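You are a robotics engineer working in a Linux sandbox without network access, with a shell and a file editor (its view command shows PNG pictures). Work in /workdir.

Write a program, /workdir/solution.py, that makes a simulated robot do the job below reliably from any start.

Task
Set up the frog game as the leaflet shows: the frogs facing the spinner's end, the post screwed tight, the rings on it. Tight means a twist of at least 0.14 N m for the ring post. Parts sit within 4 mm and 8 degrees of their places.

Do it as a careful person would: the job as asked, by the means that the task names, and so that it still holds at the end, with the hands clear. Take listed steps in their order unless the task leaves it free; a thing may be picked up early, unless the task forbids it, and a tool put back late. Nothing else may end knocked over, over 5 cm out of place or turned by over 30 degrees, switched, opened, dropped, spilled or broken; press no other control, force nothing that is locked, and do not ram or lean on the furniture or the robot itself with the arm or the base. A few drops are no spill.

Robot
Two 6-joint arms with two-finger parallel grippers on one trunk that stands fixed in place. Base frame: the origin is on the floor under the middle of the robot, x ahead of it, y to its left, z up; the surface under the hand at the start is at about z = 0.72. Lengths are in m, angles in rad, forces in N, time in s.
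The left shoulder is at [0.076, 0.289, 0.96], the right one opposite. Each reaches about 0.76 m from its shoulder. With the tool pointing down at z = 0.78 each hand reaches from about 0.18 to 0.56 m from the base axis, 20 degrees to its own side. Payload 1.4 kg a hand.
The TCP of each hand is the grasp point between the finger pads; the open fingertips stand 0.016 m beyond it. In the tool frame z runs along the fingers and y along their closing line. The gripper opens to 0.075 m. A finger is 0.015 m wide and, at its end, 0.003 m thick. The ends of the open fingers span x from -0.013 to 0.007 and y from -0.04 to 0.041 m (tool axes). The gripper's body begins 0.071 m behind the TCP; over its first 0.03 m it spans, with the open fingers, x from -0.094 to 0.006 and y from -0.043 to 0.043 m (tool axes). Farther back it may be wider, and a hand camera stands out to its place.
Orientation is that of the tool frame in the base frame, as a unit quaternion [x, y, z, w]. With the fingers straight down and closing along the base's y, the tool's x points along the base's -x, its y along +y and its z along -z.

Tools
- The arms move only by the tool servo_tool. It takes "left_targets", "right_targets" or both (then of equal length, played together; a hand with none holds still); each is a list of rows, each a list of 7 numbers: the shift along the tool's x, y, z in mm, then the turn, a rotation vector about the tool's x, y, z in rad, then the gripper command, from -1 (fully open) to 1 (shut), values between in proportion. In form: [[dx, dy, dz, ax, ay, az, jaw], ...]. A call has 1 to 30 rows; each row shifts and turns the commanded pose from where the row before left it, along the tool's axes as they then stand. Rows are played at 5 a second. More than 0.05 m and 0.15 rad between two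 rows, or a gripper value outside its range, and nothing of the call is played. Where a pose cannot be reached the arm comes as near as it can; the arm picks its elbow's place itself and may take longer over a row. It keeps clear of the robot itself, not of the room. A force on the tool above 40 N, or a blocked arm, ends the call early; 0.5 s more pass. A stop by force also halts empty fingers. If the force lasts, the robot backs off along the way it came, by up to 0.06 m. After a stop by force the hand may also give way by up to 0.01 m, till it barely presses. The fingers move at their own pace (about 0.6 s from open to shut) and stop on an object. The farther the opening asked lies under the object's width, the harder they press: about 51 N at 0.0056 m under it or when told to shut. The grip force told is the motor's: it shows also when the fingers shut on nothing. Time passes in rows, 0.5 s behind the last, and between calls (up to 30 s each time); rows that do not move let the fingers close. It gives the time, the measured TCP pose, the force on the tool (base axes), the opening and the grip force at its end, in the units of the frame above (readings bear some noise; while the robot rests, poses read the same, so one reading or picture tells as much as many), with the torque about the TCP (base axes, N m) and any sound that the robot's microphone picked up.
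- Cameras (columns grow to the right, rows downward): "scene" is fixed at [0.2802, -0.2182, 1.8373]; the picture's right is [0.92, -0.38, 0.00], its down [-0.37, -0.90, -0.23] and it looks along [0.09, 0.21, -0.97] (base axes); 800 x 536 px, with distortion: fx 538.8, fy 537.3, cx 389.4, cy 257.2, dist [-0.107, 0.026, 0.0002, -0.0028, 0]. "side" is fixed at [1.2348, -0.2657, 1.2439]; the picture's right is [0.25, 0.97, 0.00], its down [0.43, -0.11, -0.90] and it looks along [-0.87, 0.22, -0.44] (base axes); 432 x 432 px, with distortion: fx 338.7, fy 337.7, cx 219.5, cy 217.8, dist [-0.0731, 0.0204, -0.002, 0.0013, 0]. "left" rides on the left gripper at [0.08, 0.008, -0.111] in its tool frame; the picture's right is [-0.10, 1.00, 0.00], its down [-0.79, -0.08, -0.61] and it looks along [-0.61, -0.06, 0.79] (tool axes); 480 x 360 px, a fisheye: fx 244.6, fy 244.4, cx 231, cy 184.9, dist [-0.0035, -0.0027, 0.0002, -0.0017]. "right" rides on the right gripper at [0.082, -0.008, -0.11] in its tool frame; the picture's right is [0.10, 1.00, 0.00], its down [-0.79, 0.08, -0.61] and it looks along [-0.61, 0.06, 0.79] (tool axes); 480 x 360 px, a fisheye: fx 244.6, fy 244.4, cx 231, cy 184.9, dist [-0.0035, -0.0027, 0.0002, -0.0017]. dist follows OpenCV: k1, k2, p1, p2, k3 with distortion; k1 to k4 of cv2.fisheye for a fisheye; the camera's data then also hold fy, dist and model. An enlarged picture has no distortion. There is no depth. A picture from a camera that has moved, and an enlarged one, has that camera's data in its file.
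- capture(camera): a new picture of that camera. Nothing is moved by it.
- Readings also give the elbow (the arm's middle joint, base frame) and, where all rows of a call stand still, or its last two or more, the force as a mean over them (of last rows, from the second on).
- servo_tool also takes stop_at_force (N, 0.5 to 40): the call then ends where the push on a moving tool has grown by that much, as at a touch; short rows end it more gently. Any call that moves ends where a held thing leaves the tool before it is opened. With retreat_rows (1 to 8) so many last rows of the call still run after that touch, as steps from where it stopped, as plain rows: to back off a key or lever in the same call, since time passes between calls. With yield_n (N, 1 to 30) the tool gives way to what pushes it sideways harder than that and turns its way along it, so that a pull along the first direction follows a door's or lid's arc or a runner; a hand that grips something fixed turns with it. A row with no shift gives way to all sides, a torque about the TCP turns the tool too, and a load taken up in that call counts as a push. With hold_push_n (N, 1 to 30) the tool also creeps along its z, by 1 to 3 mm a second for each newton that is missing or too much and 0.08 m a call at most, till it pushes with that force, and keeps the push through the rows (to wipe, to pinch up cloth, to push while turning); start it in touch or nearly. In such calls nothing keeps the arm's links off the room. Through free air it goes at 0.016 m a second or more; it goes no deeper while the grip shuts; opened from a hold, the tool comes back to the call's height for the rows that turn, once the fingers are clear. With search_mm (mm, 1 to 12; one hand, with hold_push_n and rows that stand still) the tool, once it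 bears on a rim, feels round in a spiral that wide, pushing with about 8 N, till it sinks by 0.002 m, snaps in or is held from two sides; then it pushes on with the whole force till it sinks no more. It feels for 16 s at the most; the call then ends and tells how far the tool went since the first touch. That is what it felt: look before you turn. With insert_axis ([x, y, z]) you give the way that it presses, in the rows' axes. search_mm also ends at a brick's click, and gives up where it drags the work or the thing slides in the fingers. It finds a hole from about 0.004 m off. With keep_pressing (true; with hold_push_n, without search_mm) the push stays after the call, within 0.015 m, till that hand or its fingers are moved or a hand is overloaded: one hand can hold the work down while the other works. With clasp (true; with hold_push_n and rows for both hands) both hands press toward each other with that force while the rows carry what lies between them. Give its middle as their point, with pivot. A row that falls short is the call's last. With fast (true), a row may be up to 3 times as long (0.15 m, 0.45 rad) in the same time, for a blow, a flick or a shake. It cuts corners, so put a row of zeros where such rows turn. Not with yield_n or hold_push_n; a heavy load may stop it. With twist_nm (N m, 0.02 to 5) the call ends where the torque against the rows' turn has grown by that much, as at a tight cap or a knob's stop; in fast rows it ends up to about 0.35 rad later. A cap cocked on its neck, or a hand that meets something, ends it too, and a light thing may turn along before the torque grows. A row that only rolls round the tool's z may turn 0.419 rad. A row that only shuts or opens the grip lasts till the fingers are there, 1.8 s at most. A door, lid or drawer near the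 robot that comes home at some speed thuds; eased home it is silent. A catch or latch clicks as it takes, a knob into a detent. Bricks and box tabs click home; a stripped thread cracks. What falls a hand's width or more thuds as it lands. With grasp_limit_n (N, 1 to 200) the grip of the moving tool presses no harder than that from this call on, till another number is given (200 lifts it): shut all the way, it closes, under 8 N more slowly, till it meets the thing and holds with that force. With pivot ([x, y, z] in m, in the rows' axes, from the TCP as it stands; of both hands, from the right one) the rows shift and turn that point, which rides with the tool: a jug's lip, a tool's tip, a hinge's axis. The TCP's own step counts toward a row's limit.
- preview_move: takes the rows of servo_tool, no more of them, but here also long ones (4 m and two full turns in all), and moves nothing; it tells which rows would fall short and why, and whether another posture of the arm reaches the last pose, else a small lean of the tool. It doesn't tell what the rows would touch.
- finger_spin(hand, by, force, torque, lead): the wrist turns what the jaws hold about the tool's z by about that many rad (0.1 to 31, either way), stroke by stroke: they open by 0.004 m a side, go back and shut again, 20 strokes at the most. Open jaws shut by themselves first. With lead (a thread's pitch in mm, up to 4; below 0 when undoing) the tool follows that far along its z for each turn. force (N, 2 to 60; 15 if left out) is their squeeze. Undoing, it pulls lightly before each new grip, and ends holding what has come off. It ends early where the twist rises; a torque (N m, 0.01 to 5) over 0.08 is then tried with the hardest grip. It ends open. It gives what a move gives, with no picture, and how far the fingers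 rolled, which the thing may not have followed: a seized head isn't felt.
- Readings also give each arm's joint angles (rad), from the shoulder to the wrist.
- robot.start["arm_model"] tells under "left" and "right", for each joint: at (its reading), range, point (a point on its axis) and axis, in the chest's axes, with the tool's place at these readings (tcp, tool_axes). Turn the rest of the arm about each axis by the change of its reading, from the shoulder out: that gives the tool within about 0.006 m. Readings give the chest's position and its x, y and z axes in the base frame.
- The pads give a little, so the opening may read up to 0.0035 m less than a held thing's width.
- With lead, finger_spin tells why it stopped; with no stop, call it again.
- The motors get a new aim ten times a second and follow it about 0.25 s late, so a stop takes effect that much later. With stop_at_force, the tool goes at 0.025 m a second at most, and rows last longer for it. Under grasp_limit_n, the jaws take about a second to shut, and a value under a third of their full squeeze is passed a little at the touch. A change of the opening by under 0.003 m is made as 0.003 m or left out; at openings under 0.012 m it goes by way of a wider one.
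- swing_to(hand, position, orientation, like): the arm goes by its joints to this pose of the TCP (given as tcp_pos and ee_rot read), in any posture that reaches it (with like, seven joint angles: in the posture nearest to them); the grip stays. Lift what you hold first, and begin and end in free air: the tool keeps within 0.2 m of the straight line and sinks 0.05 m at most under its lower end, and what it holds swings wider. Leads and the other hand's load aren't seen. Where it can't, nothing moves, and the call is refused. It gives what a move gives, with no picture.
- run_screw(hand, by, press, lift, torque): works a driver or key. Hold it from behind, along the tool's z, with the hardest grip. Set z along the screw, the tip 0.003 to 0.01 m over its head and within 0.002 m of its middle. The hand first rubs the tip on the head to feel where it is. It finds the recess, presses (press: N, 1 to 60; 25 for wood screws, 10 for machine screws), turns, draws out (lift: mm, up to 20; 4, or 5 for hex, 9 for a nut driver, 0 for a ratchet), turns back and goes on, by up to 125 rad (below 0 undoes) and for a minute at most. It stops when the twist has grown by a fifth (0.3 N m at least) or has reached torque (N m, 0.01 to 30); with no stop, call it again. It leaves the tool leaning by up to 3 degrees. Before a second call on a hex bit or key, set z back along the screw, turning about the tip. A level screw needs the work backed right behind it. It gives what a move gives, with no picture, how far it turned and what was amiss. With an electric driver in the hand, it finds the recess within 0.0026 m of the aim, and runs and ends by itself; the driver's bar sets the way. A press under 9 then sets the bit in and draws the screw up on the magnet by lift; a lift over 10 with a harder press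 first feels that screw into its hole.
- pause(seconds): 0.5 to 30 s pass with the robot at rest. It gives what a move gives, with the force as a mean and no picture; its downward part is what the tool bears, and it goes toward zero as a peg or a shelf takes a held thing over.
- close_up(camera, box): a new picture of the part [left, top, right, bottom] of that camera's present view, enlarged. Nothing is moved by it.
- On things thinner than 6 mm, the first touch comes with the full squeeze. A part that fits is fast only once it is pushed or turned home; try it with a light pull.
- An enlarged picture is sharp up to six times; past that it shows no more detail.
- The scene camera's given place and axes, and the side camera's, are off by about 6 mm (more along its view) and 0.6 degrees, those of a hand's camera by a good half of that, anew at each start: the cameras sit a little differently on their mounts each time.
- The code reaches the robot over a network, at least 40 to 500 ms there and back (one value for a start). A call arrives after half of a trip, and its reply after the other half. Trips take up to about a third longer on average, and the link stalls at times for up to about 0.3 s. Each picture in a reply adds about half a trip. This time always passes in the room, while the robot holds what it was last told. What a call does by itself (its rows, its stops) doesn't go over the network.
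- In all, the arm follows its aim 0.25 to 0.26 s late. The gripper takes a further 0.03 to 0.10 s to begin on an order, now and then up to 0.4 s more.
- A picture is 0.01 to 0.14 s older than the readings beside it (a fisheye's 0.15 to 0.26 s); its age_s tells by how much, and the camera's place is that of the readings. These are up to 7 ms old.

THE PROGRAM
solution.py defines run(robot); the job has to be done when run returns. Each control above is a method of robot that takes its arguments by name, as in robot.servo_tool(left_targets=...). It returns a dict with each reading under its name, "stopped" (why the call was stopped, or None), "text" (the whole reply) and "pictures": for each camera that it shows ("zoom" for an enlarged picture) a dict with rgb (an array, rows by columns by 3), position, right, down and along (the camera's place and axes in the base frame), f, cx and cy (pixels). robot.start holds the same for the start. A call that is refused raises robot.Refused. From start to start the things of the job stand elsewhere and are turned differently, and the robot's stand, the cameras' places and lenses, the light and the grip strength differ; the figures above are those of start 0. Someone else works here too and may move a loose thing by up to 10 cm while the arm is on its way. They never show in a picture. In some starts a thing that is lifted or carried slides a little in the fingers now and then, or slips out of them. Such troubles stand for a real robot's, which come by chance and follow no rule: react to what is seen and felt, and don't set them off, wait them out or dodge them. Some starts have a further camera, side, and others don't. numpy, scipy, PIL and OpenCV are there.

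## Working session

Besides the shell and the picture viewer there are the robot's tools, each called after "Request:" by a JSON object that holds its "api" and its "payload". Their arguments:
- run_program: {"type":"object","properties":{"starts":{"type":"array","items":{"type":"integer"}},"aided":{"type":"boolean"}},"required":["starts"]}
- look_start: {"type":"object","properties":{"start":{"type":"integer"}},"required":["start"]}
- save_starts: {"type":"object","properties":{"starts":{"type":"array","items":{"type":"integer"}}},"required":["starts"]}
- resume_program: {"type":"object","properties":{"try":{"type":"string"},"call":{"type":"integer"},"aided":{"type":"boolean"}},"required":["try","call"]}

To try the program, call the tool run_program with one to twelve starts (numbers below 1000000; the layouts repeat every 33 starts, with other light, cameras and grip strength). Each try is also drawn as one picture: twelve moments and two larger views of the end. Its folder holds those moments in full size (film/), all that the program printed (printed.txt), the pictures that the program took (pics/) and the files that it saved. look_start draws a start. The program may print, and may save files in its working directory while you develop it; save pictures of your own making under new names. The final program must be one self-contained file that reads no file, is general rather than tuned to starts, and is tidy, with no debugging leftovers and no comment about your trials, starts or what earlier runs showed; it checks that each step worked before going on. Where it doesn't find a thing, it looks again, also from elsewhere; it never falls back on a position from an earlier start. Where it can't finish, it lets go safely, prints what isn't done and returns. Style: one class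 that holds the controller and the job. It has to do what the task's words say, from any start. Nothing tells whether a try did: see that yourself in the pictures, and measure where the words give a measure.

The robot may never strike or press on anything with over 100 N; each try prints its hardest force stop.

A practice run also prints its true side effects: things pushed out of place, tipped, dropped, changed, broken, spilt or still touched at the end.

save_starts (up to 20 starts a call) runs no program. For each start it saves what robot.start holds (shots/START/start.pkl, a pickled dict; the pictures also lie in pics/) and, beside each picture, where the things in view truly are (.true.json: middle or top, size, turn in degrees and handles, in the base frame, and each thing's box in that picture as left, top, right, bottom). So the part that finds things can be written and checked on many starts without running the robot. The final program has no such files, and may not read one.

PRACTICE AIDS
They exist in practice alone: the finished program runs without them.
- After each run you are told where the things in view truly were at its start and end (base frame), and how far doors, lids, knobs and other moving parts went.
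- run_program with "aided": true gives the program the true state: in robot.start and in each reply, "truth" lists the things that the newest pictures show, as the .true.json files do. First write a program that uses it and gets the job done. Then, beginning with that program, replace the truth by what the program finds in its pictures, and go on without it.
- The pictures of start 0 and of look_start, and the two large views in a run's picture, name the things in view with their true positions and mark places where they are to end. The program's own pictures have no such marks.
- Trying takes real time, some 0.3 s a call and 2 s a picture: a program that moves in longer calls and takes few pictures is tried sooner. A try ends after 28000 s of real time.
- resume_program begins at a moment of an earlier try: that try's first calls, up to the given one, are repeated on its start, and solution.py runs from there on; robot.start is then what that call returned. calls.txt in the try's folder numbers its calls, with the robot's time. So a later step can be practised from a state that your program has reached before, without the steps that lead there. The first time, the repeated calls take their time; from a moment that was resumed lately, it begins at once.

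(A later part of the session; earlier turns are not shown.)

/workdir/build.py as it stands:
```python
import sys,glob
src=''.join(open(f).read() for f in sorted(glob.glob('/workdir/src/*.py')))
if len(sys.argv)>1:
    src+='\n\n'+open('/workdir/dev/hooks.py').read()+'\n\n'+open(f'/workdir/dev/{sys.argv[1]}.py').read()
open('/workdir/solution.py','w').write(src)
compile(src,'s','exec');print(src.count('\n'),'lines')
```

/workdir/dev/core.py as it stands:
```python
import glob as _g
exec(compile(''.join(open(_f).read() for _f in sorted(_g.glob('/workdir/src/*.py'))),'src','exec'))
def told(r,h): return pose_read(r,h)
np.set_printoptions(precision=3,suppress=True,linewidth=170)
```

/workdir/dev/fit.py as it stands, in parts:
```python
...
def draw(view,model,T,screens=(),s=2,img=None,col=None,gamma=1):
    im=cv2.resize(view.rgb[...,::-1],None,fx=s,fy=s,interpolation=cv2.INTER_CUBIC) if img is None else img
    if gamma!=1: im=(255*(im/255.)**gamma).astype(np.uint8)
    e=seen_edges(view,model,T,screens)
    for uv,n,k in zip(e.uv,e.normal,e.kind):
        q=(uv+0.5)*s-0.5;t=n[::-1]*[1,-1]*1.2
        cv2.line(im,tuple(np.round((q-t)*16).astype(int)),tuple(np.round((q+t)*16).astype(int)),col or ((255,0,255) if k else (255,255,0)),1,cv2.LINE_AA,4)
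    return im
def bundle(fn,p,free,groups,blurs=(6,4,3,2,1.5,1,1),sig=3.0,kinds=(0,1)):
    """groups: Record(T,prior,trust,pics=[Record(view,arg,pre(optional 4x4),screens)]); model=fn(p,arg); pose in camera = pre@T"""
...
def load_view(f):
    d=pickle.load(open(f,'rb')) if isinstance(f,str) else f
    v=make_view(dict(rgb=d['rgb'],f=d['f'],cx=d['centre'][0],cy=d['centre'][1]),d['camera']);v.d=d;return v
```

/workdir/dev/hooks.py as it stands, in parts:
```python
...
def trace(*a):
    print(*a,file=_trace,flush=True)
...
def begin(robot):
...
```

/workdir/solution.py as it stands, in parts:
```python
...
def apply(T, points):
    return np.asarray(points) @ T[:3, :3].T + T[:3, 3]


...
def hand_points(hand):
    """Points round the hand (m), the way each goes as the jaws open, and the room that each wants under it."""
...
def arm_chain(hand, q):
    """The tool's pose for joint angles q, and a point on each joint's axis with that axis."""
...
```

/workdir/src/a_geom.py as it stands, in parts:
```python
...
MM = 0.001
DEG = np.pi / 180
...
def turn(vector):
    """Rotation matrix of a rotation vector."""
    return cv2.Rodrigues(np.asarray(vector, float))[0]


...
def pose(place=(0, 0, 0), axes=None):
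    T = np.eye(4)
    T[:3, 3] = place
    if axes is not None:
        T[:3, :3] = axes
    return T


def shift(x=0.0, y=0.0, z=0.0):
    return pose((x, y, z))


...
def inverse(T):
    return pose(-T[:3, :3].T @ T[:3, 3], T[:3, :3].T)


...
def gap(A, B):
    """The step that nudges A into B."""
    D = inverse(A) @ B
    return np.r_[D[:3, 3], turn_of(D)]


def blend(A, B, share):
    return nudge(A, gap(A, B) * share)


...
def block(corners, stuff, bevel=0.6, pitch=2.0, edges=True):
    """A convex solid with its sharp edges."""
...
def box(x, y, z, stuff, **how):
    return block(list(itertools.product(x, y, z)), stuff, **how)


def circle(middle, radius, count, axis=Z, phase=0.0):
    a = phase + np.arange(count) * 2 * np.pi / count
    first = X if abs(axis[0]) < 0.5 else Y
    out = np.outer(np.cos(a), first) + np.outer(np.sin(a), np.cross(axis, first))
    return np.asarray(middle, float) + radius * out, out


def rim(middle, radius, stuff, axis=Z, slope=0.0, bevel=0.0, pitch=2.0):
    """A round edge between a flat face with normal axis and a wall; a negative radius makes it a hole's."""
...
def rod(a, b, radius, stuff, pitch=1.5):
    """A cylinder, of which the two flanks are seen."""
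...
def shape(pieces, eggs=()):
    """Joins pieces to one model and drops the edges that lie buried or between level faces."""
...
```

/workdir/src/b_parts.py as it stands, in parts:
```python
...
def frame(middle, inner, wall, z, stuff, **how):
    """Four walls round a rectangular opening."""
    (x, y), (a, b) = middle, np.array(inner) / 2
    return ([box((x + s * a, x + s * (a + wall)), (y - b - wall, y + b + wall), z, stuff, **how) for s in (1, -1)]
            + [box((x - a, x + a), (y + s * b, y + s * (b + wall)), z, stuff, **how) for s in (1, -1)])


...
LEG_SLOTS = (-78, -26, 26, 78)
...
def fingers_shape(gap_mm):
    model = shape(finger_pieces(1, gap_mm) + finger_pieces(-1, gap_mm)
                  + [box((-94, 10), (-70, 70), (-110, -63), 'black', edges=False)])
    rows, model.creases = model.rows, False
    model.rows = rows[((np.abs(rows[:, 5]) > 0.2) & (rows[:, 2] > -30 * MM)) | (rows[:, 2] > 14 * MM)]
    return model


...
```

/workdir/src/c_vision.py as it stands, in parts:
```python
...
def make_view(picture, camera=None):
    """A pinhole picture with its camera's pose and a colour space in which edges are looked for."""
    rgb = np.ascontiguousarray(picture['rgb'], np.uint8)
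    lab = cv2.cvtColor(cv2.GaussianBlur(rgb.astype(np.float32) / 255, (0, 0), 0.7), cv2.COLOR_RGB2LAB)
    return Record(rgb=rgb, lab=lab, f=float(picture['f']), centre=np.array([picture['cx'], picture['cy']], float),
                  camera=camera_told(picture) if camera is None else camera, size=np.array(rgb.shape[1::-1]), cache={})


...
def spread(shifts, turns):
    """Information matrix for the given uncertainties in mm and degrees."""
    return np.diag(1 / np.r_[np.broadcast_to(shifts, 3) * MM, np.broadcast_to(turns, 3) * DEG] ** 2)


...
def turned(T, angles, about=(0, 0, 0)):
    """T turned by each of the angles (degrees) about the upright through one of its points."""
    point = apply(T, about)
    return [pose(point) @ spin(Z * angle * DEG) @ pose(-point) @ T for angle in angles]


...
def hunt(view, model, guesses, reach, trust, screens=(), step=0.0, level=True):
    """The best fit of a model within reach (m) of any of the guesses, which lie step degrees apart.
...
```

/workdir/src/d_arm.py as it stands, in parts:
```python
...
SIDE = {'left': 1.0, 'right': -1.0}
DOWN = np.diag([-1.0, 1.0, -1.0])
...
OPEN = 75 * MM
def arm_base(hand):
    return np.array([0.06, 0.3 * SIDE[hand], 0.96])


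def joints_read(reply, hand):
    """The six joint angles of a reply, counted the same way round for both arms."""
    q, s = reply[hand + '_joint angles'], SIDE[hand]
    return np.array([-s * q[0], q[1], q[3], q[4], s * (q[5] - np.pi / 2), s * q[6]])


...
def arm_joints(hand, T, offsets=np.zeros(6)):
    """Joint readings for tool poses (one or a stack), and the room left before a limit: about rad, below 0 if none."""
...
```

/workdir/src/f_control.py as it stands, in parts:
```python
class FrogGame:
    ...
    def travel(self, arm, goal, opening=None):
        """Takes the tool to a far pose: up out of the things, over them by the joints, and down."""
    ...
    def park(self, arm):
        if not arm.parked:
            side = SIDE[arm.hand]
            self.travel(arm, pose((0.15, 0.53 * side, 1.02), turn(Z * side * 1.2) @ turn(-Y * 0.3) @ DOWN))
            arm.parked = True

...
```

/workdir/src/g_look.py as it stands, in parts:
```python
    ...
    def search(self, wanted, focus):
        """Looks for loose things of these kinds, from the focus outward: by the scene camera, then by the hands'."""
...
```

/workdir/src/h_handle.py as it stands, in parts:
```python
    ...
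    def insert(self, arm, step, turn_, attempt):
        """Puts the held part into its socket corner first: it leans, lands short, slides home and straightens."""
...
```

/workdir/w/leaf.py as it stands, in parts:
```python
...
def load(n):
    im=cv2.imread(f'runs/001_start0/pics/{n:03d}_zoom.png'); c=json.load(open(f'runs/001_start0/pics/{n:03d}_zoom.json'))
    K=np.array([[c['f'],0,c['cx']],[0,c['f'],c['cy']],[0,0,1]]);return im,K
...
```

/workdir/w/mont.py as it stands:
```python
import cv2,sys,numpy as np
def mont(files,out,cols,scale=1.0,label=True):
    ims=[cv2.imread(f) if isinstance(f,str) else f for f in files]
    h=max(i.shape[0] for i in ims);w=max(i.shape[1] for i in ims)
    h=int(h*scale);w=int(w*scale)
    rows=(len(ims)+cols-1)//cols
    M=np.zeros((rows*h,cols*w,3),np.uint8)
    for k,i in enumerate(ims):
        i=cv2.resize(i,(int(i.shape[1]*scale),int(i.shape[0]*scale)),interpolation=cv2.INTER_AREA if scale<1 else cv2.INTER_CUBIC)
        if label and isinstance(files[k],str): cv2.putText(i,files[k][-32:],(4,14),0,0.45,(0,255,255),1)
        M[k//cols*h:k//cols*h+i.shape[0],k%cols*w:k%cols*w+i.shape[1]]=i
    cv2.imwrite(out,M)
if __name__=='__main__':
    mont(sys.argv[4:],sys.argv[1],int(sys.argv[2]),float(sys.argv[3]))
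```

View /workdir/w/o.png

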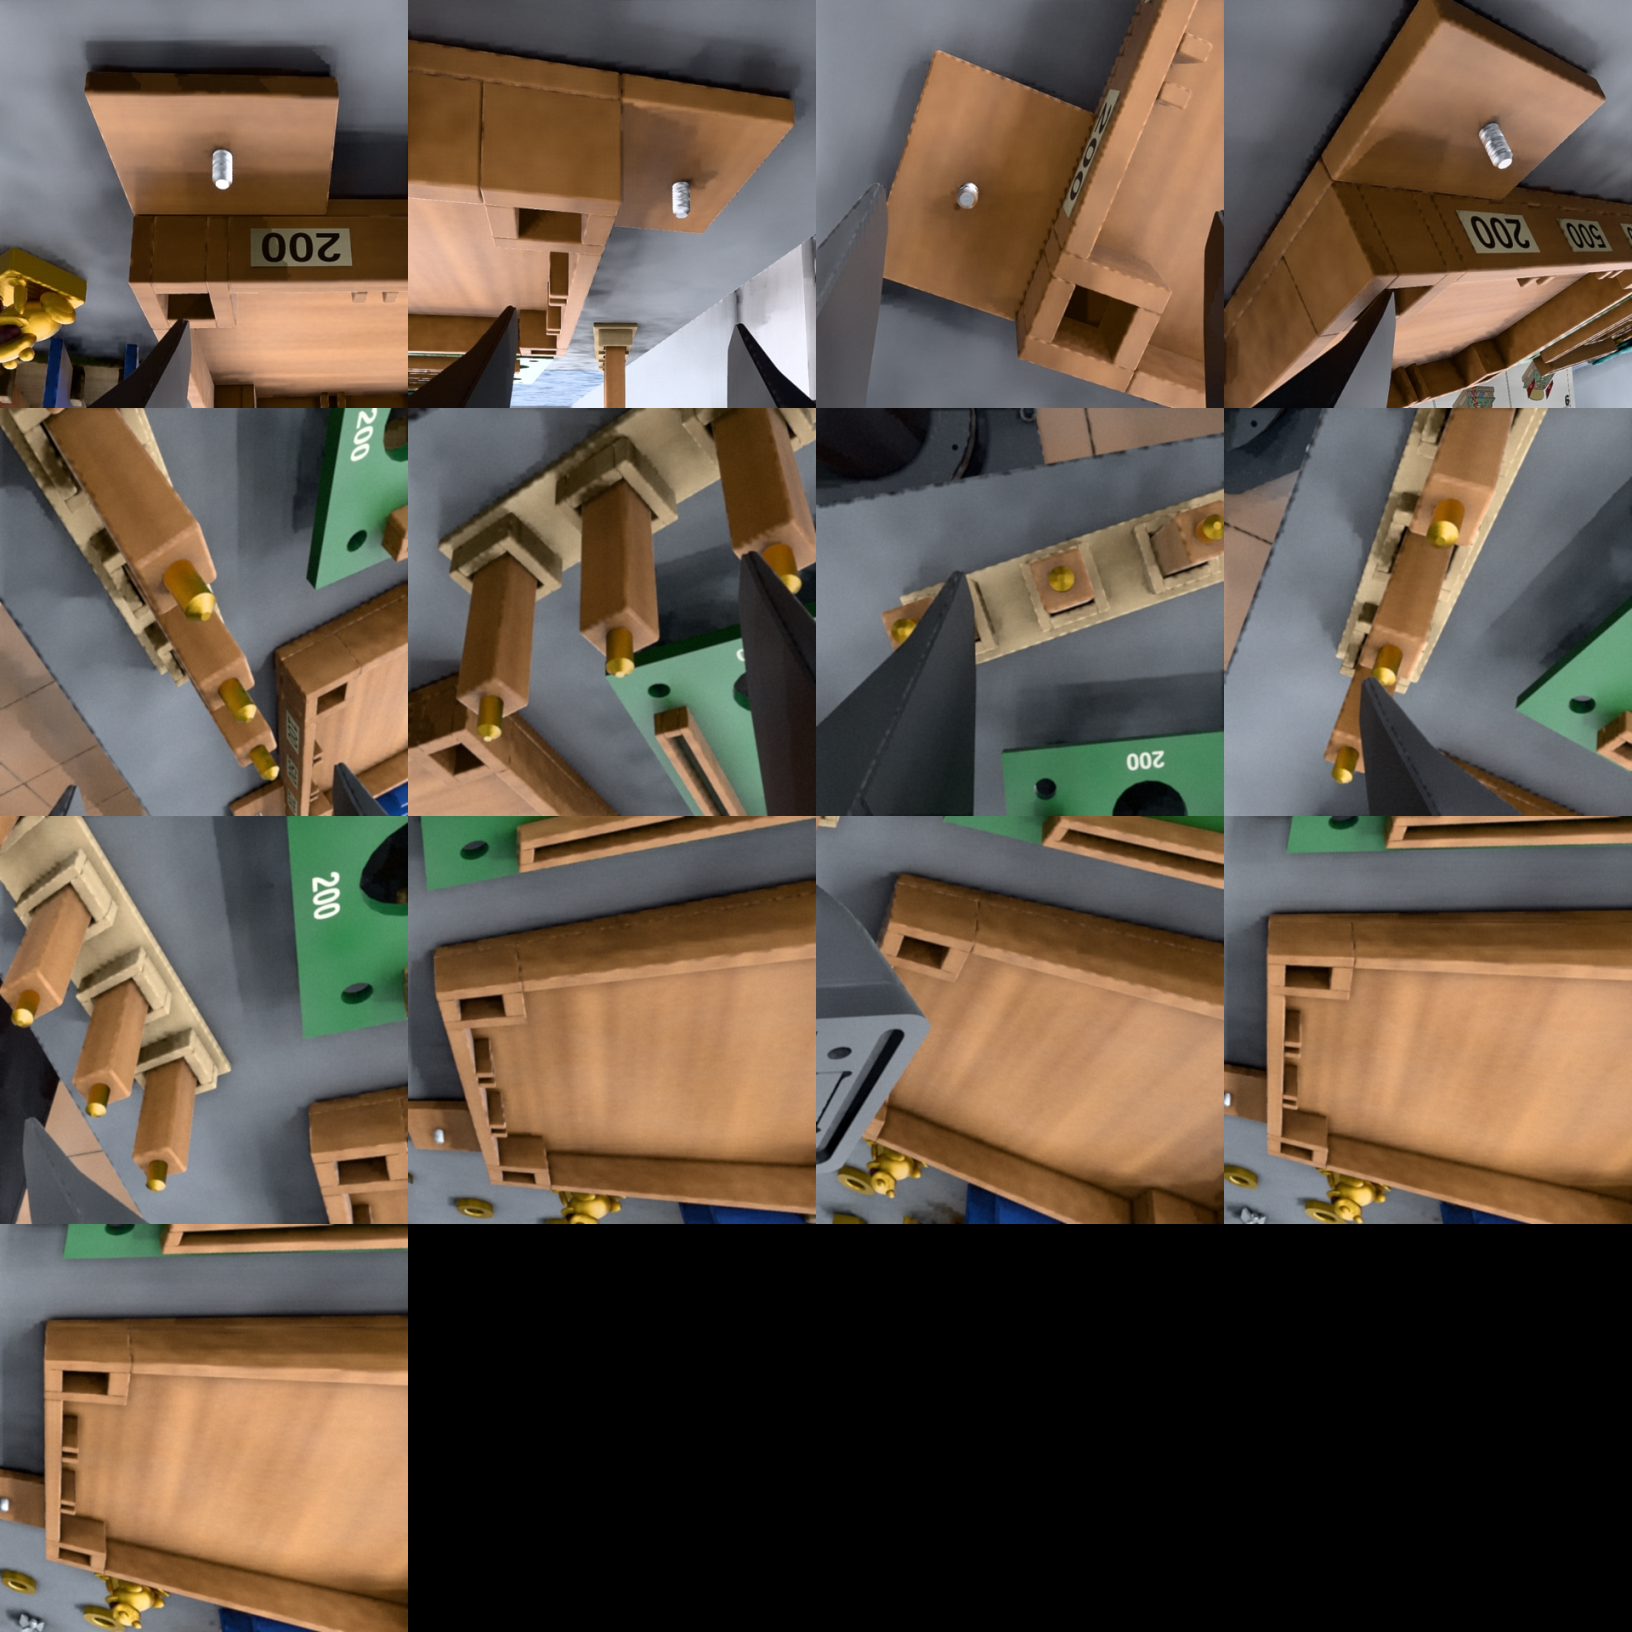

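```bash
cd /workdir && python3 - <<'EOF'
import sys;sys.path.insert(0,'dev')
from fit import *
log=pickle.load(open('runs/016_start0/log.pkl','rb'))
for e in log:
    if e['call']!='servo_tool':continue
    r=e['reply'];h='left' if 'left_targets' in e['kw'] else 'right'
    a=e['arms'][h]
    extra=[l for l in r['text'].split('\n') if not l.startswith(('left_','right_','chest','clock'))]
    print(e['n'],h,len(e['kw'][h+'_targets']),'q',joints_read(r,h).round(2),'aim',a['aim'].round(2),'bias',a['bias'].round(3),[x[:200] for x in extra if 'allow a turn' not in x][:2])
EOF
```

```text
34 right 17 q [ 0.88  0.22  2.36  0.03 -0.38 -0.95] aim [ 1.03  0.33  2.23  0.2  -0.59 -0.54] bias [ 0.001  0.001 -0.001 -0.003 -0.001  0.   ] ["right hand out of reach, approached as far as the arm can: row 11 (row 11: the arm would meet the robot's body; short by 0.005 m and 0.122 rad)"]
36 right 21 q [0.4  0.43 2.21 0.22 0.79 1.07] aim [0.55 0.47 1.87 0.77 0.42 1.28] bias [ 0.061  0.061 -0.061  0.057 -0.061  0.06 ] []
38 right 28 q [ 0.41  0.45  2.16  0.37  0.32 -1.81] aim [ 0.49  0.44  1.94  0.7  -0.   -1.73] bias [ 0.121  0.098 -0.121  0.117 -0.121  0.12 ] []
40 right 20 q [ 0.36  0.37  2.55 -0.52  0.65 -0.14] aim [0.36 0.24 2.33 0.1  0.54 0.15] bias [ 0.181  0.085 -0.181  0.177 -0.181  0.18 ] []
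42 right 22 q [-0.64  0.2   2.55  0.05  0.55  0.04] aim [-1.28 -0.2   1.81  1.17  0.02 -0.04] bias [ 0.181  0.025 -0.241  0.237 -0.241  0.24 ] ["right hand out of reach, approached as far as the arm can: row 11 (row 11: the arm would meet the robot's body; short by 0.004 m and 0.017 rad)"]
43 left 25 q [-0.08 -0.53  2.82  0.4  -0.53 -1.66] aim [-0.08 -0.52  2.82  0.4  -0.54 -1.68] bias [-0.     0.005  0.001 -0.005 -0.     0.002] []
45 left 28 q [-0.31 -0.34  2.52  0.74 -0.09 -0.22] aim [-0.57  0.14  2.16  0.85  0.43  1.46] bias [ 0.003  0.008 -0.    -0.004 -0.002 -0.009] ["left hand out of reach, approached as far as the arm can: row 14 (row 14: the arm would meet the robot's body; short by 0.002 m and 0.087 rad)"]
47 left 26 q [-0.26  0.74  1.55  1.42  0.02  0.11] aim [ 0.2   0.3   2.08  0.95 -0.33  1.06] bias [-0.057  0.068 -0.06   0.056  0.058  0.051] []
49 left 18 q [-0.12  0.08  2.09  1.22 -0.33 -1.21] aim [-0.32 -0.18  2.36  0.64 -0.    0.32] bias [ 0.003  0.008 -0.    -0.004 -0.002  0.111] []
51 left 18 q [-0.16  0.22  1.95  1.42 -0.09 -2.05] aim [-0.72 -0.19  2.53  0.48  0.1  -1.04] bias [-0.057 -0.052  0.06  -0.064  0.058  0.171] ['left hand out of reach, approached as far as the arm can: row 7 (row 7: joint 6 at its end (1 is at the shoulder); short by 0.004 m and 0.07 rad)']
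53 left 21 q [-0.17  0.24  1.94  1.42 -0.09 -2.05] aim [-0.34  0.39  2.08  0.21 -0.53 -0.33] bias [-0.117 -0.112  0.12  -0.124  0.118  0.231] ['left hand out of reach, approached as far as the arm can: row 1 (row 1: joint 6 at its end (1 is at the shoulder); short by 0.016 m and 0.122 rad)']
55 left 30 q [-0.17  0.24  1.93  1.43 -0.08 -2.05] aim [-0.74  0.61  1.66  0.85  0.43  1.82] bias [-0.177 -0.052  0.18  -0.184  0.058  0.291] ['left hand out of reach, approached as far as the arm can: row 1 (row 1: joint 6 at its end (1 is at the shoulder); short by 0.018 m and 0.122 rad)']
56 left 10 q [-0.08  0.23  1.94  1.52 -0.08 -1.7 ] aim [-0.74  0.61  1.66  0.85  0.43  1.82] bias [-0.177 -0.052  0.18  -0.184  0.058  0.291] ['left hand out of reach, approached as far as the arm can: row 4 (row 4: joint 4 at its end (1 is at the shoulder); short by 0.008 m and 0.07 rad)']
58 left 30 q [-0.22  0.23  1.93  1.52 -0.06 -1.84] aim [-0.81  0.6   1.71  0.77  0.02 -1.61] bias [-0.237  0.008  0.12  -0.244  0.118  0.351] ['left hand out of reach, approached as far as the arm can: row 3 (row 3: joint 4 at its end (1 is at the shoulder); short by 0.013 m and 0.14 rad)']
59 left 1 q [-0.23  0.23  1.93  1.52 -0.06 -1.84] aim [-0.81  0.6   1.71  0.77  0.02 -1.61] bias [-0.237  0.008  0.12  -0.244  0.118  0.351] []
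61 left 25 q [-0.22  0.23  1.93  1.52 -0.06 -1.84] aim [-0.96  0.42  2.04  0.25  0.58  0.3 ] bias [-0.297  0.068  0.06  -0.304  0.178  0.411] ['left hand out of reach, approached as far as the arm can: row 1 (row 1: joint 4 at its end (1 is at the shoulder); short by 0.043 m and 0.105 rad)']
63 left 30 q [-0.26  0.29  1.9   1.52 -0.02 -1.88] aim [ 0.26  0.34  2.12  0.24 -0.53 -0.35] bias [-0.357  0.128  0.12  -0.364  0.238  0.471] ['left hand out of reach, approached as far as the arm can: row 1 (row 1: joint 4 at its end (1 is at the shoulder); short by 0.008 m and 0.052 rad)']
64 left 2 q [-0.26  0.3   1.91  1.5  -0.01 -1.88] aim [ 0.26  0.34  2.12  0.24 -0.53 -0.35] bias [-0.357  0.128  0.12  -0.364  0.238  0.471] []
66 left 30 q [-0.29  0.27  1.91  1.51  0.12 -2.05] aim [-0.13  0.49  1.77  0.86  0.43  1.8 ] bias [-0.297  0.159  0.18  -0.424  0.178  0.531] ['left hand out of reach, approached as far as the arm can: row 2 (row 2: joint 4, 6 at its end (1 is at the shoulder); short by 0.005 m and 0.052 rad)']
67 left 16 q [-0.39  0.19  2.05  1.52 -0.2  -0.16] aim [-0.13  0.49  1.77  0.86  0.43  1.8 ] bias [-0.297  0.159  0.18  -0.424  0.178  0.531] []
69 left 30 q [-0.39  0.2   2.04  1.52 -0.19 -0.19] aim [-0.21  0.47  1.82  0.78  0.02 -1.62] bias [-0.237  0.219  0.12  -0.484  0.238  0.591] ['left hand out of reach, approached as far as the arm can: row 1 (row 1: joint 4 at its end (1 is at the shoulder); short by 0.011 m and 0.087 rad)']
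71 left 24 q [-0.39  0.2   2.04  1.52 -0.19 -0.19] aim [-0.34  0.35  2.11  0.23  0.57  0.26] bias [-0.177  0.279  0.06  -0.544  0.298  0.531] ['left hand out of reach, approached as far as the arm can: row 1 (row 1: joint 4 at its end (1 is at the shoulder); short by 0.023 m and 0.14 rad)']
73 left 22 q [-0.39  0.2   2.04  1.52 -0.19 -0.19] aim [ 0.08  0.54  1.81  0.31 -0.51 -0.29] bias [-0.131  0.339  0.12  -0.604  0.358  0.591] ['left hand out of reach, approached as far as the arm can: row 1 (row 1: joint 4 at its end (1 is at the shoulder); short by 0.024 m and 0.14 rad)']
75 left 28 q [-0.39  0.21  2.04  1.52 -0.19 -0.2 ] aim [-0.24  0.73  1.37  1.01  0.43  1.79] bias [-0.071  0.399  0.06  -0.664  0.298  0.531] ['left hand out of reach, approached as far as the arm can: row 1 (row 1: joint 4 at its end (1 is at the shoulder); short by 0.036 m and 0.14 rad)']
77 left 30 q [-0.39  0.24  2.02  1.52 -0.18 -0.23] aim [-0.31  0.71  1.43  0.94  0.02 -1.64] bias [-0.011  0.459 -0.    -0.724  0.358  0.591] ['left hand out of reach, approached as far as the arm can: row 1 (row 1: joint 4 at its end (1 is at the shoulder); short by 0.013 m and 0.087 rad)']
78 left 1 q [-0.39  0.24  2.02  1.52 -0.18 -0.24] aim [-0.31  0.71  1.43  0.94  0.02 -1.64] bias [-0.011  0.459 -0.    -0.724  0.358  0.591] []
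```

```bash
cd /workdir && grep -l preview_move runs/*/solution.py; grep -h -i "body\|short" runs/00*/printed.txt | cut -c1-330 | head -12; python3 - <<'EOF'
import sys;sys.path.insert(0,'dev')
from fit import *
for h,q in (('right',[0.88,0.22,2.36,0.03,-0.38,-0.95]),('right',[-0.64,0.2,2.55,0.05,0.55,0.04]),('left',[-0.31,-0.34,2.52,0.74,-0.09,-0.22])):
    T,pl,ax=arm_chain(h,np.array(q));b=hand_points(h);P=apply(T,b.points+b.opening*0.075)
    print(h,'tcp',T[:3,3],'z',T[:3,2],'minx pt',P[np.argmin(P[:,0])],'cam',apply(T,[0.088,0,-0.117]),'\n',pl[2:5])
EOF
```

```text
runs/003_start0/solution.py
left hand would fall short: row 1 (row 1: joint 4 at its end (1 is at the shoulder); short by 0.284 m and 0.0 rad; no clear posture reaches the last pose from here)
short right [0.452 0.008 0.945] [ 0.437 -0.061  0.947]
short right [ 0.415 -0.044  0.933] [ 0.391 -0.059  0.934]
short right [ 0.405 -0.082  0.84 ] [ 0.404 -0.078  0.845]
short right [ 0.575 -0.052  0.84 ] [ 0.518 -0.057  0.846]
short right [ 0.539 -0.067  0.839] [ 0.493 -0.091  0.824]
short right [ 0.519 -0.237  0.974] [ 0.552 -0.168  0.93 ]
short right [ 0.501 -0.33   0.954] [ 0.487 -0.312  0.96 ]
short right [ 0.516 -0.155  0.954] [ 0.516 -0.165  0.956]
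short right [ 0.656 -0.402  0.866] [ 0.538 -0.196  0.943]
short right [ 0.631 -0.382  0.866] [ 0.573 -0.261  0.915]
short right [ 0.449 -0.384  0.826] [ 0.398 -0.387  0.849]
right tcp [ 0.311 -0.041  0.821] z [ 0.586  0.126 -0.801] minx pt [ 0.154 -0.055  0.85 ] cam [ 0.172 -0.037  0.866] 
 [[ 0.109 -0.24   1.218]
 [ 0.225 -0.1    1.042]
 [ 0.249 -0.072  0.978]]
right tcp [ 0.314 -0.382  0.796] z [ 0.541  0.249 -0.803] minx pt [ 0.16  -0.372  0.842] cam [ 0.183 -0.365  0.859] 
 [[ 0.118 -0.343  1.219]
 [ 0.238 -0.432  1.015]
 [ 0.257 -0.447  0.945]]
left tcp [0.228 0.241 0.874] z [ 0.181 -0.152 -0.972] minx pt [0.114 0.306 0.963] cam [0.133 0.302 0.967] 
 [[-0.005  0.321  1.209]
 [ 0.219  0.249  1.118]
 [ 0.235  0.244  1.046]]
```

View /workdir/start0/pics/000_side.png

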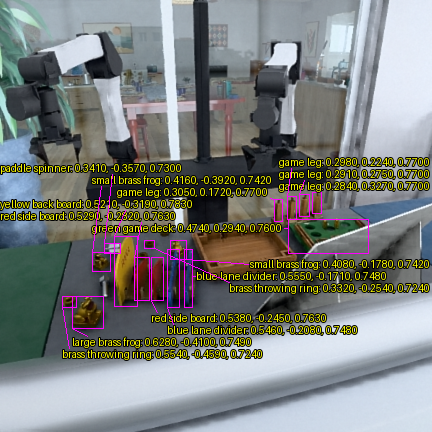

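```bash
cd /workdir && cat > dev/p6.py <<'EOF'
def run(robot):
    g,tag=begin(robot)
    rng=np.random.default_rng(1);out=[]
    for arm in g.arms:g.park(arm)
    for arm,count in zip(g.arms,(260,60)):
        s=SIDE[arm.hand]
        g.travel(arm,pose((0.36,0.25*s,0.95),turn(-Y*0.3)@DOWN),OPEN)
        n=0
        while n<count:
            p=np.array([rng.uniform(0.16,0.36),s*rng.uniform(-0.2,0.55),rng.uniform(0.72,0.98)])
            w=p-arm_base(arm.hand)
            T=pose(p,turn(Z*np.arctan2(w[1],w[0]))@turn(-Y*rng.uniform(-30,60)*DEG)@turn(X*rng.uniform(-30,30)*DEG)@turn(Z*rng.uniform(-115,115)*DEG)@DOWN)
            away=pose(X*0.16)@T
            tools=np.array([blend(away,T,k) for k in np.linspace(0,1,17)])
            q,room=arm_joints(arm.hand,tools)
            if room[0]<0.05:continue
            ok=np.cumprod(room>0.03).sum();q=q[:ok];tools=tools[:ok]
            P=apply(tools[-1],arm.body.points+arm.body.opening*OPEN)
            if ok<5 or P[:,0].min()>0.16:continue
            qs=np.r_[np.linspace(arm.aim,q[0],13)[1:-1],q]
            rows=[];C=arm.command
            for qq in qs:
                U=arm_chain(arm.hand,qq)[0];st=gap(C,U);C=U;rows.append([float(v) for v in (*st[:3]/MM,*st[3:],-1)])
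            try:r=g.robot.preview_move(**{arm.hand+'_targets':rows})
            except robot.Refused as e: trace('refused',e);n+=1;continue
            out.append((arm.hand,qs,r['text']));n+=1
        g.park(arm)
    _pickle.dump(out,open('prev.pkl','wb'))
EOF
python3 build.py p6
```

```text
1703 lines
```

Request:
{"api": "resume_program", "payload": {"try": "013_start0", "call": 33}}

```text
start 0: the program ran to its end; ended at 164 s after 325 calls; force stops 0; side effects: none; picture: runs/017_start0/film.png
truly, at the start (base frame, m): green game deck middle [0.474, 0.294, 0.76], turned -96.0 degrees; blue lane divider middle [0.555, -0.171, 0.748], turned -13.0 degrees; red side board middle [0.538, -0.245, 0.763], turned -13.0 degrees; blue lane divider middle [0.546, -0.208, 0.748], turned -13.0 degrees; red side board middle [0.529, -0.282, 0.763], turned -13.0 degrees; yellow back board middle [0.521, -0.319, 0.783], turned -13.0 degrees; game leg middle [0.284, 0.327, 0.77], turned -82.0 degrees; game leg middle [0.291, 0.275, 0.77], turned -82.0 degrees; game leg middle [0.298, 0.224, 0.77], turned -82.0 degrees; game leg middle [0.305, 0.172, 0.77], turned -82.0 degrees; large brass frog middle [0.628, -0.41, 0.749], turned 162.0 degrees; small brass frog middle [0.416, -0.392, 0.742], turned 47.0 degrees; small brass frog middle [0.408, -0.178, 0.742], turned -52.0 degrees; paddle spinner middle [0.341, -0.357, 0.73], turned -96.0 degrees; brass throwing ring middle [0.332, -0.254, 0.724], turned -20.0 degrees; brass throwing ring middle [0.554, -0.459, 0.724], turned -103.0 degrees
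truly, at the end (base frame, m): green game deck middle [0.474, 0.294, 0.76], turned -96.0 degrees; blue lane divider middle [0.555, -0.171, 0.748], turned -13.0 degrees; red side board middle [0.538, -0.245, 0.763], turned -13.0 degrees; blue lane divider middle [0.546, -0.208, 0.748], turned -13.0 degrees; red side board middle [0.529, -0.282, 0.763], turned -13.0 degrees; yellow back board middle [0.521, -0.319, 0.783], turned -13.0 degrees; game leg middle [0.284, 0.327, 0.77], turned -82.0 degrees; game leg middle [0.291, 0.275, 0.77], turned -82.0 degrees; game leg middle [0.298, 0.224, 0.77], turned -82.0 degrees; game leg middle [0.305, 0.172, 0.77], turned -82.0 degrees; large brass frog middle [0.628, -0.41, 0.749], turned 162.0 degrees; small brass frog middle [0.416, -0.392, 0.742], turned 47.0 degrees; small brass frog middle [0.408, -0.178, 0.742], turned -52.0 degrees; paddle spinner middle [0.341, -0.357, 0.73], turned -96.0 degrees; brass throwing ring middle [0.332, -0.254, 0.724], turned -20.0 degrees; brass throwing ring middle [0.554, -0.459, 0.724], turned -103.0 degrees
```

```bash
cd /workdir && cat > w/body.py <<'EOF'
import sys,re;sys.path.insert(0,'dev')
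from fit import *
out=pickle.load(open('runs/017_start0/prev.pkl','rb'))
import collections
print(collections.Counter(re.sub(r'[\d.]+','#',t)[:150] for _,_,t in out).most_common(8))
hits=[];free=[]
for h,qs,t in out:
    m=re.search(r"row (\d+): ([^;]*); short by ([\d.]+) m",t)
    b=hand_points(h);pts=b.points+b.opening*OPEN
    if m is None: free+=[(h,q) for q in qs[11:]];continue
    k=int(m[1])-1
    free+=[(h,q) for q in qs[11:k]]
    if 'body' in m[2] or 'itself' in m[2]:
        A,B=arm_chain(h,qs[k-1])[0],arm_chain(h,qs[k])[0];L=np.linalg.norm((A-B)[:3,3])
        hits.append((h,qs[k]+(qs[k-1]-qs[k])*min(1,float(m[3])/L),k,m[2]))
print(len(hits),len(free))
pickle.dump((hits,free),open('w/body.pkl','wb'))
im=np.full((700,1400,3),255,np.uint8)
for h,q,k,why in hits:
    b=hand_points(h);pts=b.points+b.opening*OPEN;T=arm_chain(h,q)[0];P=apply(T,pts);i=np.argmin(P[:,0]);p=P[i]
    col=(0,0,255) if pts[i,0]>0.06 else (255,0,0) if pts[i,2]>-0.11 else (0,160,0)
    cv2.circle(im,(int(350-p[1]*SIDE[h]*1000+250),int(700-p[0]*2500)),3,col,-1)
    cv2.circle(im,(int(850+p[0]*2000),int(700-(p[2]-0.7)*1500)),3,col,-1)
for x in np.arange(0,0.25,0.05):cv2.putText(im,f'x{x:.2f}',(0,int(700-x*2500)),0,0.5,(0,0,0));cv2.putText(im,f'x{x:.2f}',(int(850+x*2000),690),0,0.5,(0,0,0))
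for y in np.arange(-0.2,0.6,0.1):cv2.putText(im,f'|y{y:.1f}',(int(600-y*1000),20),0,0.5,(0,0,0))
for z in np.arange(0.7,1.15,0.05):cv2.putText(im,f'z{z:.2f}',(1340,int(700-(z-0.7)*1500)),0,0.5,(0,0,0))
cv2.imwrite('w/o.png',im)
EOF
python3 w/body.py
```

```text
[('every row is in reach', 186), ("left hand would fall short: row #, # (row #: the arm would meet the robot's body; short by # m and # rad; no clear posture reaches the last pose from ", 27), ("left hand would fall short: row # (row #: the arm would meet the robot's body; short by # m and # rad; no clear posture reaches the last pose from her", 21), ("left hand would fall short: row #, #, #, # (row #: the arm would meet the robot's body; short by # m and # rad; no clear posture reaches the last pose", 15), ("left hand would fall short: row #, #, # (row #: the arm would meet the robot's body; short by # m and # rad; no clear posture reaches the last pose fr", 13), ("left hand would fall short: row #, #, #, #, # (row #: the arm would meet the robot's body; short by # m and # rad; no clear posture reaches the last p", 10), ("left hand would fall short: row #, #, #, #, #, #, #, # (row #: the arm would meet the robot's body; short by # m and # rad; no clear posture reaches t", 7), ("right hand would fall short: row #, #, #, #, #, # (row #: the arm would meet the robot's body; short by # m and # rad; no clear posture reaches the la", 6)]
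134 4696
```

View /workdir/w/o.png

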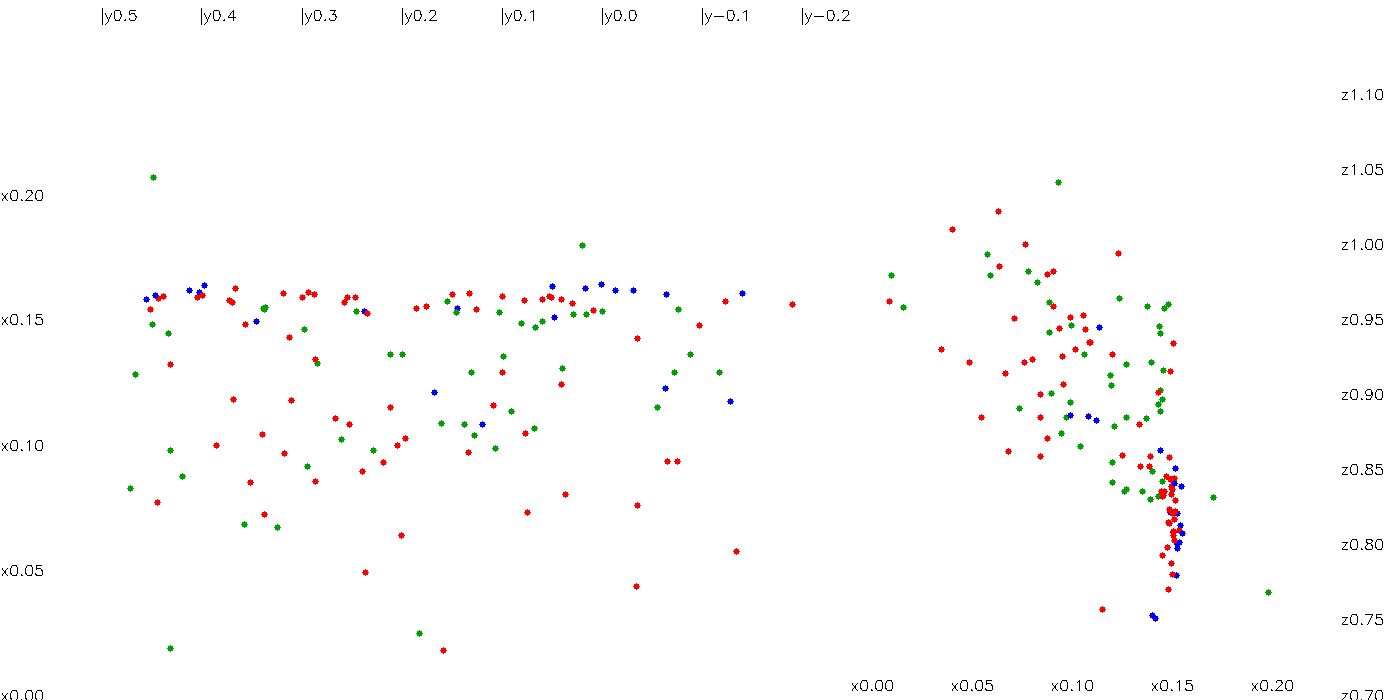

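```bash
cd /workdir && cat > w/body2.py <<'EOF'
import sys,re;sys.path.insert(0,'dev')
from fit import *
from scipy.optimize import minimize
hits,free=pickle.load(open('w/body.pkl','rb'))
def pts(h,q):
    b=hand_points(h);return apply(arm_chain(h,q)[0],b.points+b.opening*OPEN)*[1,SIDE[h],1]
H=np.array([pts(h,q) for h,q,_,_ in hits]);F=np.array([pts(h,q) for h,q in free]);F=F[F[:,:,0].min(1)<0.18]
def sd(P,p):
    d=np.stack([P[...,0]-p[0],P[...,2]-p[1],np.abs(P[...,1])-p[2],p[5]-P[...,2]],-1)
    a=np.linalg.norm(np.maximum(d,0),axis=-1)+np.minimum(d.max(-1),0)
    e=np.stack([np.hypot(P[...,0]-0.06,P[...,1]-0.3)-p[3],P[...,2]-p[4]],-1)
    b=np.linalg.norm(np.maximum(e,0),axis=-1)+np.minimum(e.max(-1),0)
    return a.min(-1),b.min(-1)
def cost(p):
    h=np.minimum(*sd(H,p))-0.01;f=np.minimum(*sd(F,p))-0.01
    return np.sum(np.minimum(np.abs(h),0.02))+0.3*np.sum(np.clip(-f,0,0.02))
r=minimize(cost,[0.15,0.85,0.45,0.05,1.05,0.7],method='Powell',options=dict(xtol=1e-3,maxfev=500));print(r.x,r.fun)
a,b=sd(H,r.x);d=np.minimum(a,b)
print(np.sort(d*1000).round(0));print(np.sort(np.minimum(*sd(F,r.x))*1000)[:40].round(0))
for i in np.argsort(-d)[:12]:
    h,q,k,why=hits[i];print(round(a[i]*1000),round(b[i]*1000),k,q.round(2),arm_chain(h,q)[0][:3,3],why)
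EOF
python3 w/body2.py
```

```text
[ 0.153  0.842  0.429 -3.568  1.05   0.792] 0.8468453420384063
[ -8.  -6.  -5.  -2.  -0.   1.   1.   1.   1.   3.   3.   3.   3.   4.   4.   4.   4.   5.   6.   6.   6.   7.   7.   7.   7.   7.   7.   7.   7.   8.   8.   8.   8.
   8.   8.   8.   8.   8.   9.   9.   9.   9.   9.   9.   9.   9.   9.   9.   9.  10.  10.  10.  10.  10.  10.  10.  10.  10.  10.  10.  10.  10.  11.  11.  11.  11.
  11.  11.  11.  11.  11.  11.  11.  11.  11.  11.  12.  12.  12.  12.  12.  12.  12.  12.  12.  12.  12.  12.  12.  13.  13.  13.  13.  13.  13.  13.  14.  14.  14.
  14.  15.  15.  15.  15.  16.  16.  16.  16.  16.  16.  17.  17.  18.  18.  20.  21.  21.  23.  28.  29.  32.  36.  41.  46.  50.  53.  60.  71.  75.  77.  85.  87.
 105. 115.]
[-6. -4. -3. -1. -0. -0.  0.  1.  1.  2.  2.  2.  2.  3.  3.  3.  3.  3.  3.  3.  3.  3.  3.  4.  4.  5.  5.  6.  6.  6.  6.  6.  6.  6.  7.  7.  7.  7.  7.  7.]
115 3620 18 [-0.56 -1.04  2.69  0.59  0.47 -0.29] [0.263 0.276 0.968] the arm would meet the robot's body
105 3600 27 [-0.8  -0.85  2.6   0.83  0.68 -0.27] [ 0.241 -0.322  0.961] the arm would meet the robot's body
87 3629 22 [ 0.28 -0.46  2.62  0.53 -0.37  0.08] [ 0.27  -0.307  0.886] the arm would meet the robot's body
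85 3631 18 [-0.1  -0.58  2.64  0.58  0.24  0.43] [0.263 0.301 0.891] the arm would meet the robot's body
77 3594 26 [ 0.59 -0.94  2.65  1.06 -0.74  0.37] [0.201 0.245 0.952] the arm would meet the robot's body
75 3597 27 [-0.85 -0.72  2.55  1.08  0.66 -0.13] [0.207 0.294 0.946] the arm would meet the robot's body
71 3629 26 [-0.33 -0.26  2.52  0.65 -0.12  0.12] [0.235 0.213 0.865] the arm would meet the robot's body
60 3752 15 [ 0.66  0.96  2.64 -1.32 -0.58  0.95] [0.382 0.396 0.721] the arm would meet the robot's body
53 3602 25 [ 0.59 -1.    2.77  0.79 -0.91 -0.71] [0.233 0.279 0.929] the arm would meet the robot's body
50 3603 25 [-0.62 -1.31  3.    0.51 -0.01 -1.53] [ 0.254 -0.387  0.914] the arm would meet the robot's body
46 3579 24 [ 0.27 -1.29  2.89  0.83 -0.22 -1.65] [0.228 0.354 0.903] the arm would meet the robot's body
41 3615 27 [-1.51 -0.58  2.8   0.78  0.98 -0.34] [0.211 0.221 0.922] the arm would meet the robot's body
```

```bash
cd /workdir && cat >> w/body2.py <<'EOF'
print('grid')
best=[]
for a in np.arange(0.14,0.162,0.004):
  for z in np.arange(0.83,0.87,0.005):
    for rad in (0.05,0.06,0.07,0.08):
      for zt in (1.0,1.1):
        p=[a,z,0.44,rad,zt,0.7];h=np.minimum(*sd(H,p))-0.01;best.append((np.sum(np.minimum(np.abs(h),0.015)),p))
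best.sort(key=lambda b:b[0]);print(best[:4])
p=best[0][1];a,b=sd(H,p);d=np.minimum(a,b)
print(np.sort(d*1000).round(0));f=np.minimum(*sd(F,p));print(np.percentile(f*1000,[0,1,2,5,10,20]).round(0))
for i in np.argsort(-d)[:8]:
    h,q,k,why=hits[i];print(round(a[i]*1000),round(b[i]*1000),k,q.round(2),arm_chain(h,q)[0][:3,3],why)
EOF
python3 w/body2.py | sed -n '/grid/,$p'
```

```text
grid
[(np.float64(0.6054299558715224), [np.float64(0.15200000000000002), np.float64(0.85), 0.44, 0.05, 1.0, 0.7]), (np.float64(0.6068109426468287), [np.float64(0.15200000000000002), np.float64(0.845), 0.44, 0.05, 1.0, 0.7]), (np.float64(0.6389520834523197), [np.float64(0.15200000000000002), np.float64(0.85), 0.44, 0.05, 1.1, 0.7]), (np.float64(0.640333070227626), [np.float64(0.15200000000000002), np.float64(0.845), 0.44, 0.05, 1.1, 0.7])]
[-26. -16. -15. -11. -10.  -8.  -6.  -6.  -6.  -5.  -4.  -3.  -3.  -2.  -1.  -0.   1.   1.   1.   1.   1.   2.   2.   2.   2.   4.   4.   4.   4.   4.   4.   4.   4.
   4.   5.   5.   5.   5.   5.   5.   5.   5.   5.   6.   6.   6.   6.   7.   7.   7.   7.   7.   7.   7.   8.   8.   8.   8.   8.   8.   9.   9.   9.   9.   9.   9.
   9.   9.   9.   9.   9.   9.   9.  10.  10.  10.  10.  10.  10.  10.  10.  10.  10.  10.  10.  10.  10.  10.  10.  10.  11.  11.  11.  11.  11.  11.  11.  11.  11.
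  11.  11.  11.  11.  11.  11.  11.  12.  12.  12.  12.  12.  12.  12.  12.  13.  13.  13.  13.  13.  13.  13.  13.  13.  13.  14.  14.  16.  17.  17.  17.  19.  20.
  30.  57.]
[-24.  -6.  -1.   5.  11.  20.]
57 134 15 [ 0.66  0.96  2.64 -1.32 -0.58  0.95] [0.382 0.396 0.721] the arm would meet the robot's body
30 215 24 [ 0.97  0.81  2.45 -1.12 -0.26  0.93] [0.359 0.003 0.748] the arm would meet the robot's body
20 84 22 [ 0.89  0.18  2.68  0.13 -0.31  0.83] [0.249 0.402 0.777] the arm would meet the robot's body
19 179 26 [-1.19  0.2   2.45 -0.13  0.48  1.91] [ 0.243 -0.05   0.843] the arm would meet the robot's body
17 100 18 [-0.78  0.17  2.46  0.69  0.46 -1.18] [0.268 0.249 0.837] the arm would meet the robot's body
17 132 27 [-1.02  0.23  2.37  0.17  0.01 -0.44] [0.239 0.049 0.799] the arm would meet the robot's body
17 143 24 [-0.99  0.4   2.31  0.49  0.36 -0.93] [0.267 0.15  0.789] the arm would meet the robot's body
16 52 25 [ 0.23  0.21  2.89 -0.19  0.13 -1.58] [0.237 0.408 0.748] the arm would meet the robot's body
```

```bash
cd /workdir && cat > w/leg.py <<'EOF'
import sys;sys.path.insert(0,'dev')
from fit import *
def legs(p,a=None):
    p=Record(**p);o=[box((-p.bx,p.bx),(-p.by,p.by),(0,p.f),'pale',pitch=2)]
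    for x in LEG_SLOTS:
        o+=frame((x,0),(p.hole,p.hole),p.w,(p.f,p.H),'pale',pitch=1.5)
        o+=[box((x-p.a,x+p.a),(-p.a,p.a),(5,5+p.h),'wood',pitch=1.0,bevel=p.bv),rod((x,0,5+p.h),(x,0,5+p.k),p.r,'brass',pitch=0.5),
            rim((x,0,5+p.k),p.r,'brass',pitch=0.7,slope=0),rim((x,0,5+p.top),p.tip,'brass',slope=1,pitch=0.5),
            block(np.r_[circle((x,0,5+p.k),p.r,12)[0],circle((x,0,5+p.top),p.tip,12)[0]],'brass',edges=False)]
    return shape(o)
p=dict(bx=98,by=20,f=5,hole=22,w=5,H=22,a=9,h=75,bv=0.8,k=87,r=3.9,top=90,tip=1.2)
groups=[]
for n in (44,46,48,50,52):
    v=load_view(f'runs/016_start0/v{n:04d}.pkl');m=legs(p)
    sc=[(fingers_shape(75.0),v.d['arms']['left'][0])]
    f=hunt(v,m,turned(shift(z=0.004)@v.d['T'],(-2,0,2)),0.008,spread(10,2),sc,2,level=False)
    C=inverse(v.camera);v2=make_view(dict(rgb=v.rgb,f=v.f,cx=v.centre[0],cy=v.centre[1]),np.eye(4))
    groups.append(Record(T=C@f.T,prior=C@f.T,trust=spread(20,3),pics=[Record(view=v2,arg=None,screens=[(sc[0][0],C@sc[0][1])])]))
p=bundle(legs,p,['bx','by','f','hole','w','H','a','h','k','r','top','tip'],groups,blurs=(6,5,4,3,2,2,1.5,1.2,1.2))
mont([draw(g.pics[0].view,legs(p),g.T,g.pics[0].screens,s=1.7) for g in groups[:4]],'w/o.png',2)
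for g,n in zip(groups,(44,46,48,50,52)):
    v=load_view(f'runs/016_start0/v{n:04d}.pkl');print((v.camera@g.T)[:3,3])
EOF
python3 w/leg.py
```

```text
[0.9, 0.86, 0.88, 0.9, 0.78]
bx=97.65(0.18), by=19.93(0.03), f=5.59(0.15), hole=21.15(0.05), w=4.88(0.03), H=20.31(0.13), a=8.82(0.01), h=74.86(0.16), k=87.15(0.17), r=3.91(0.01), top=90.21(0.18), tip=1.17(0.07)
[0.295 0.243 0.717]
[0.294 0.245 0.716]
[0.289 0.247 0.72 ]
[0.291 0.244 0.718]
[0.288 0.243 0.718]
```

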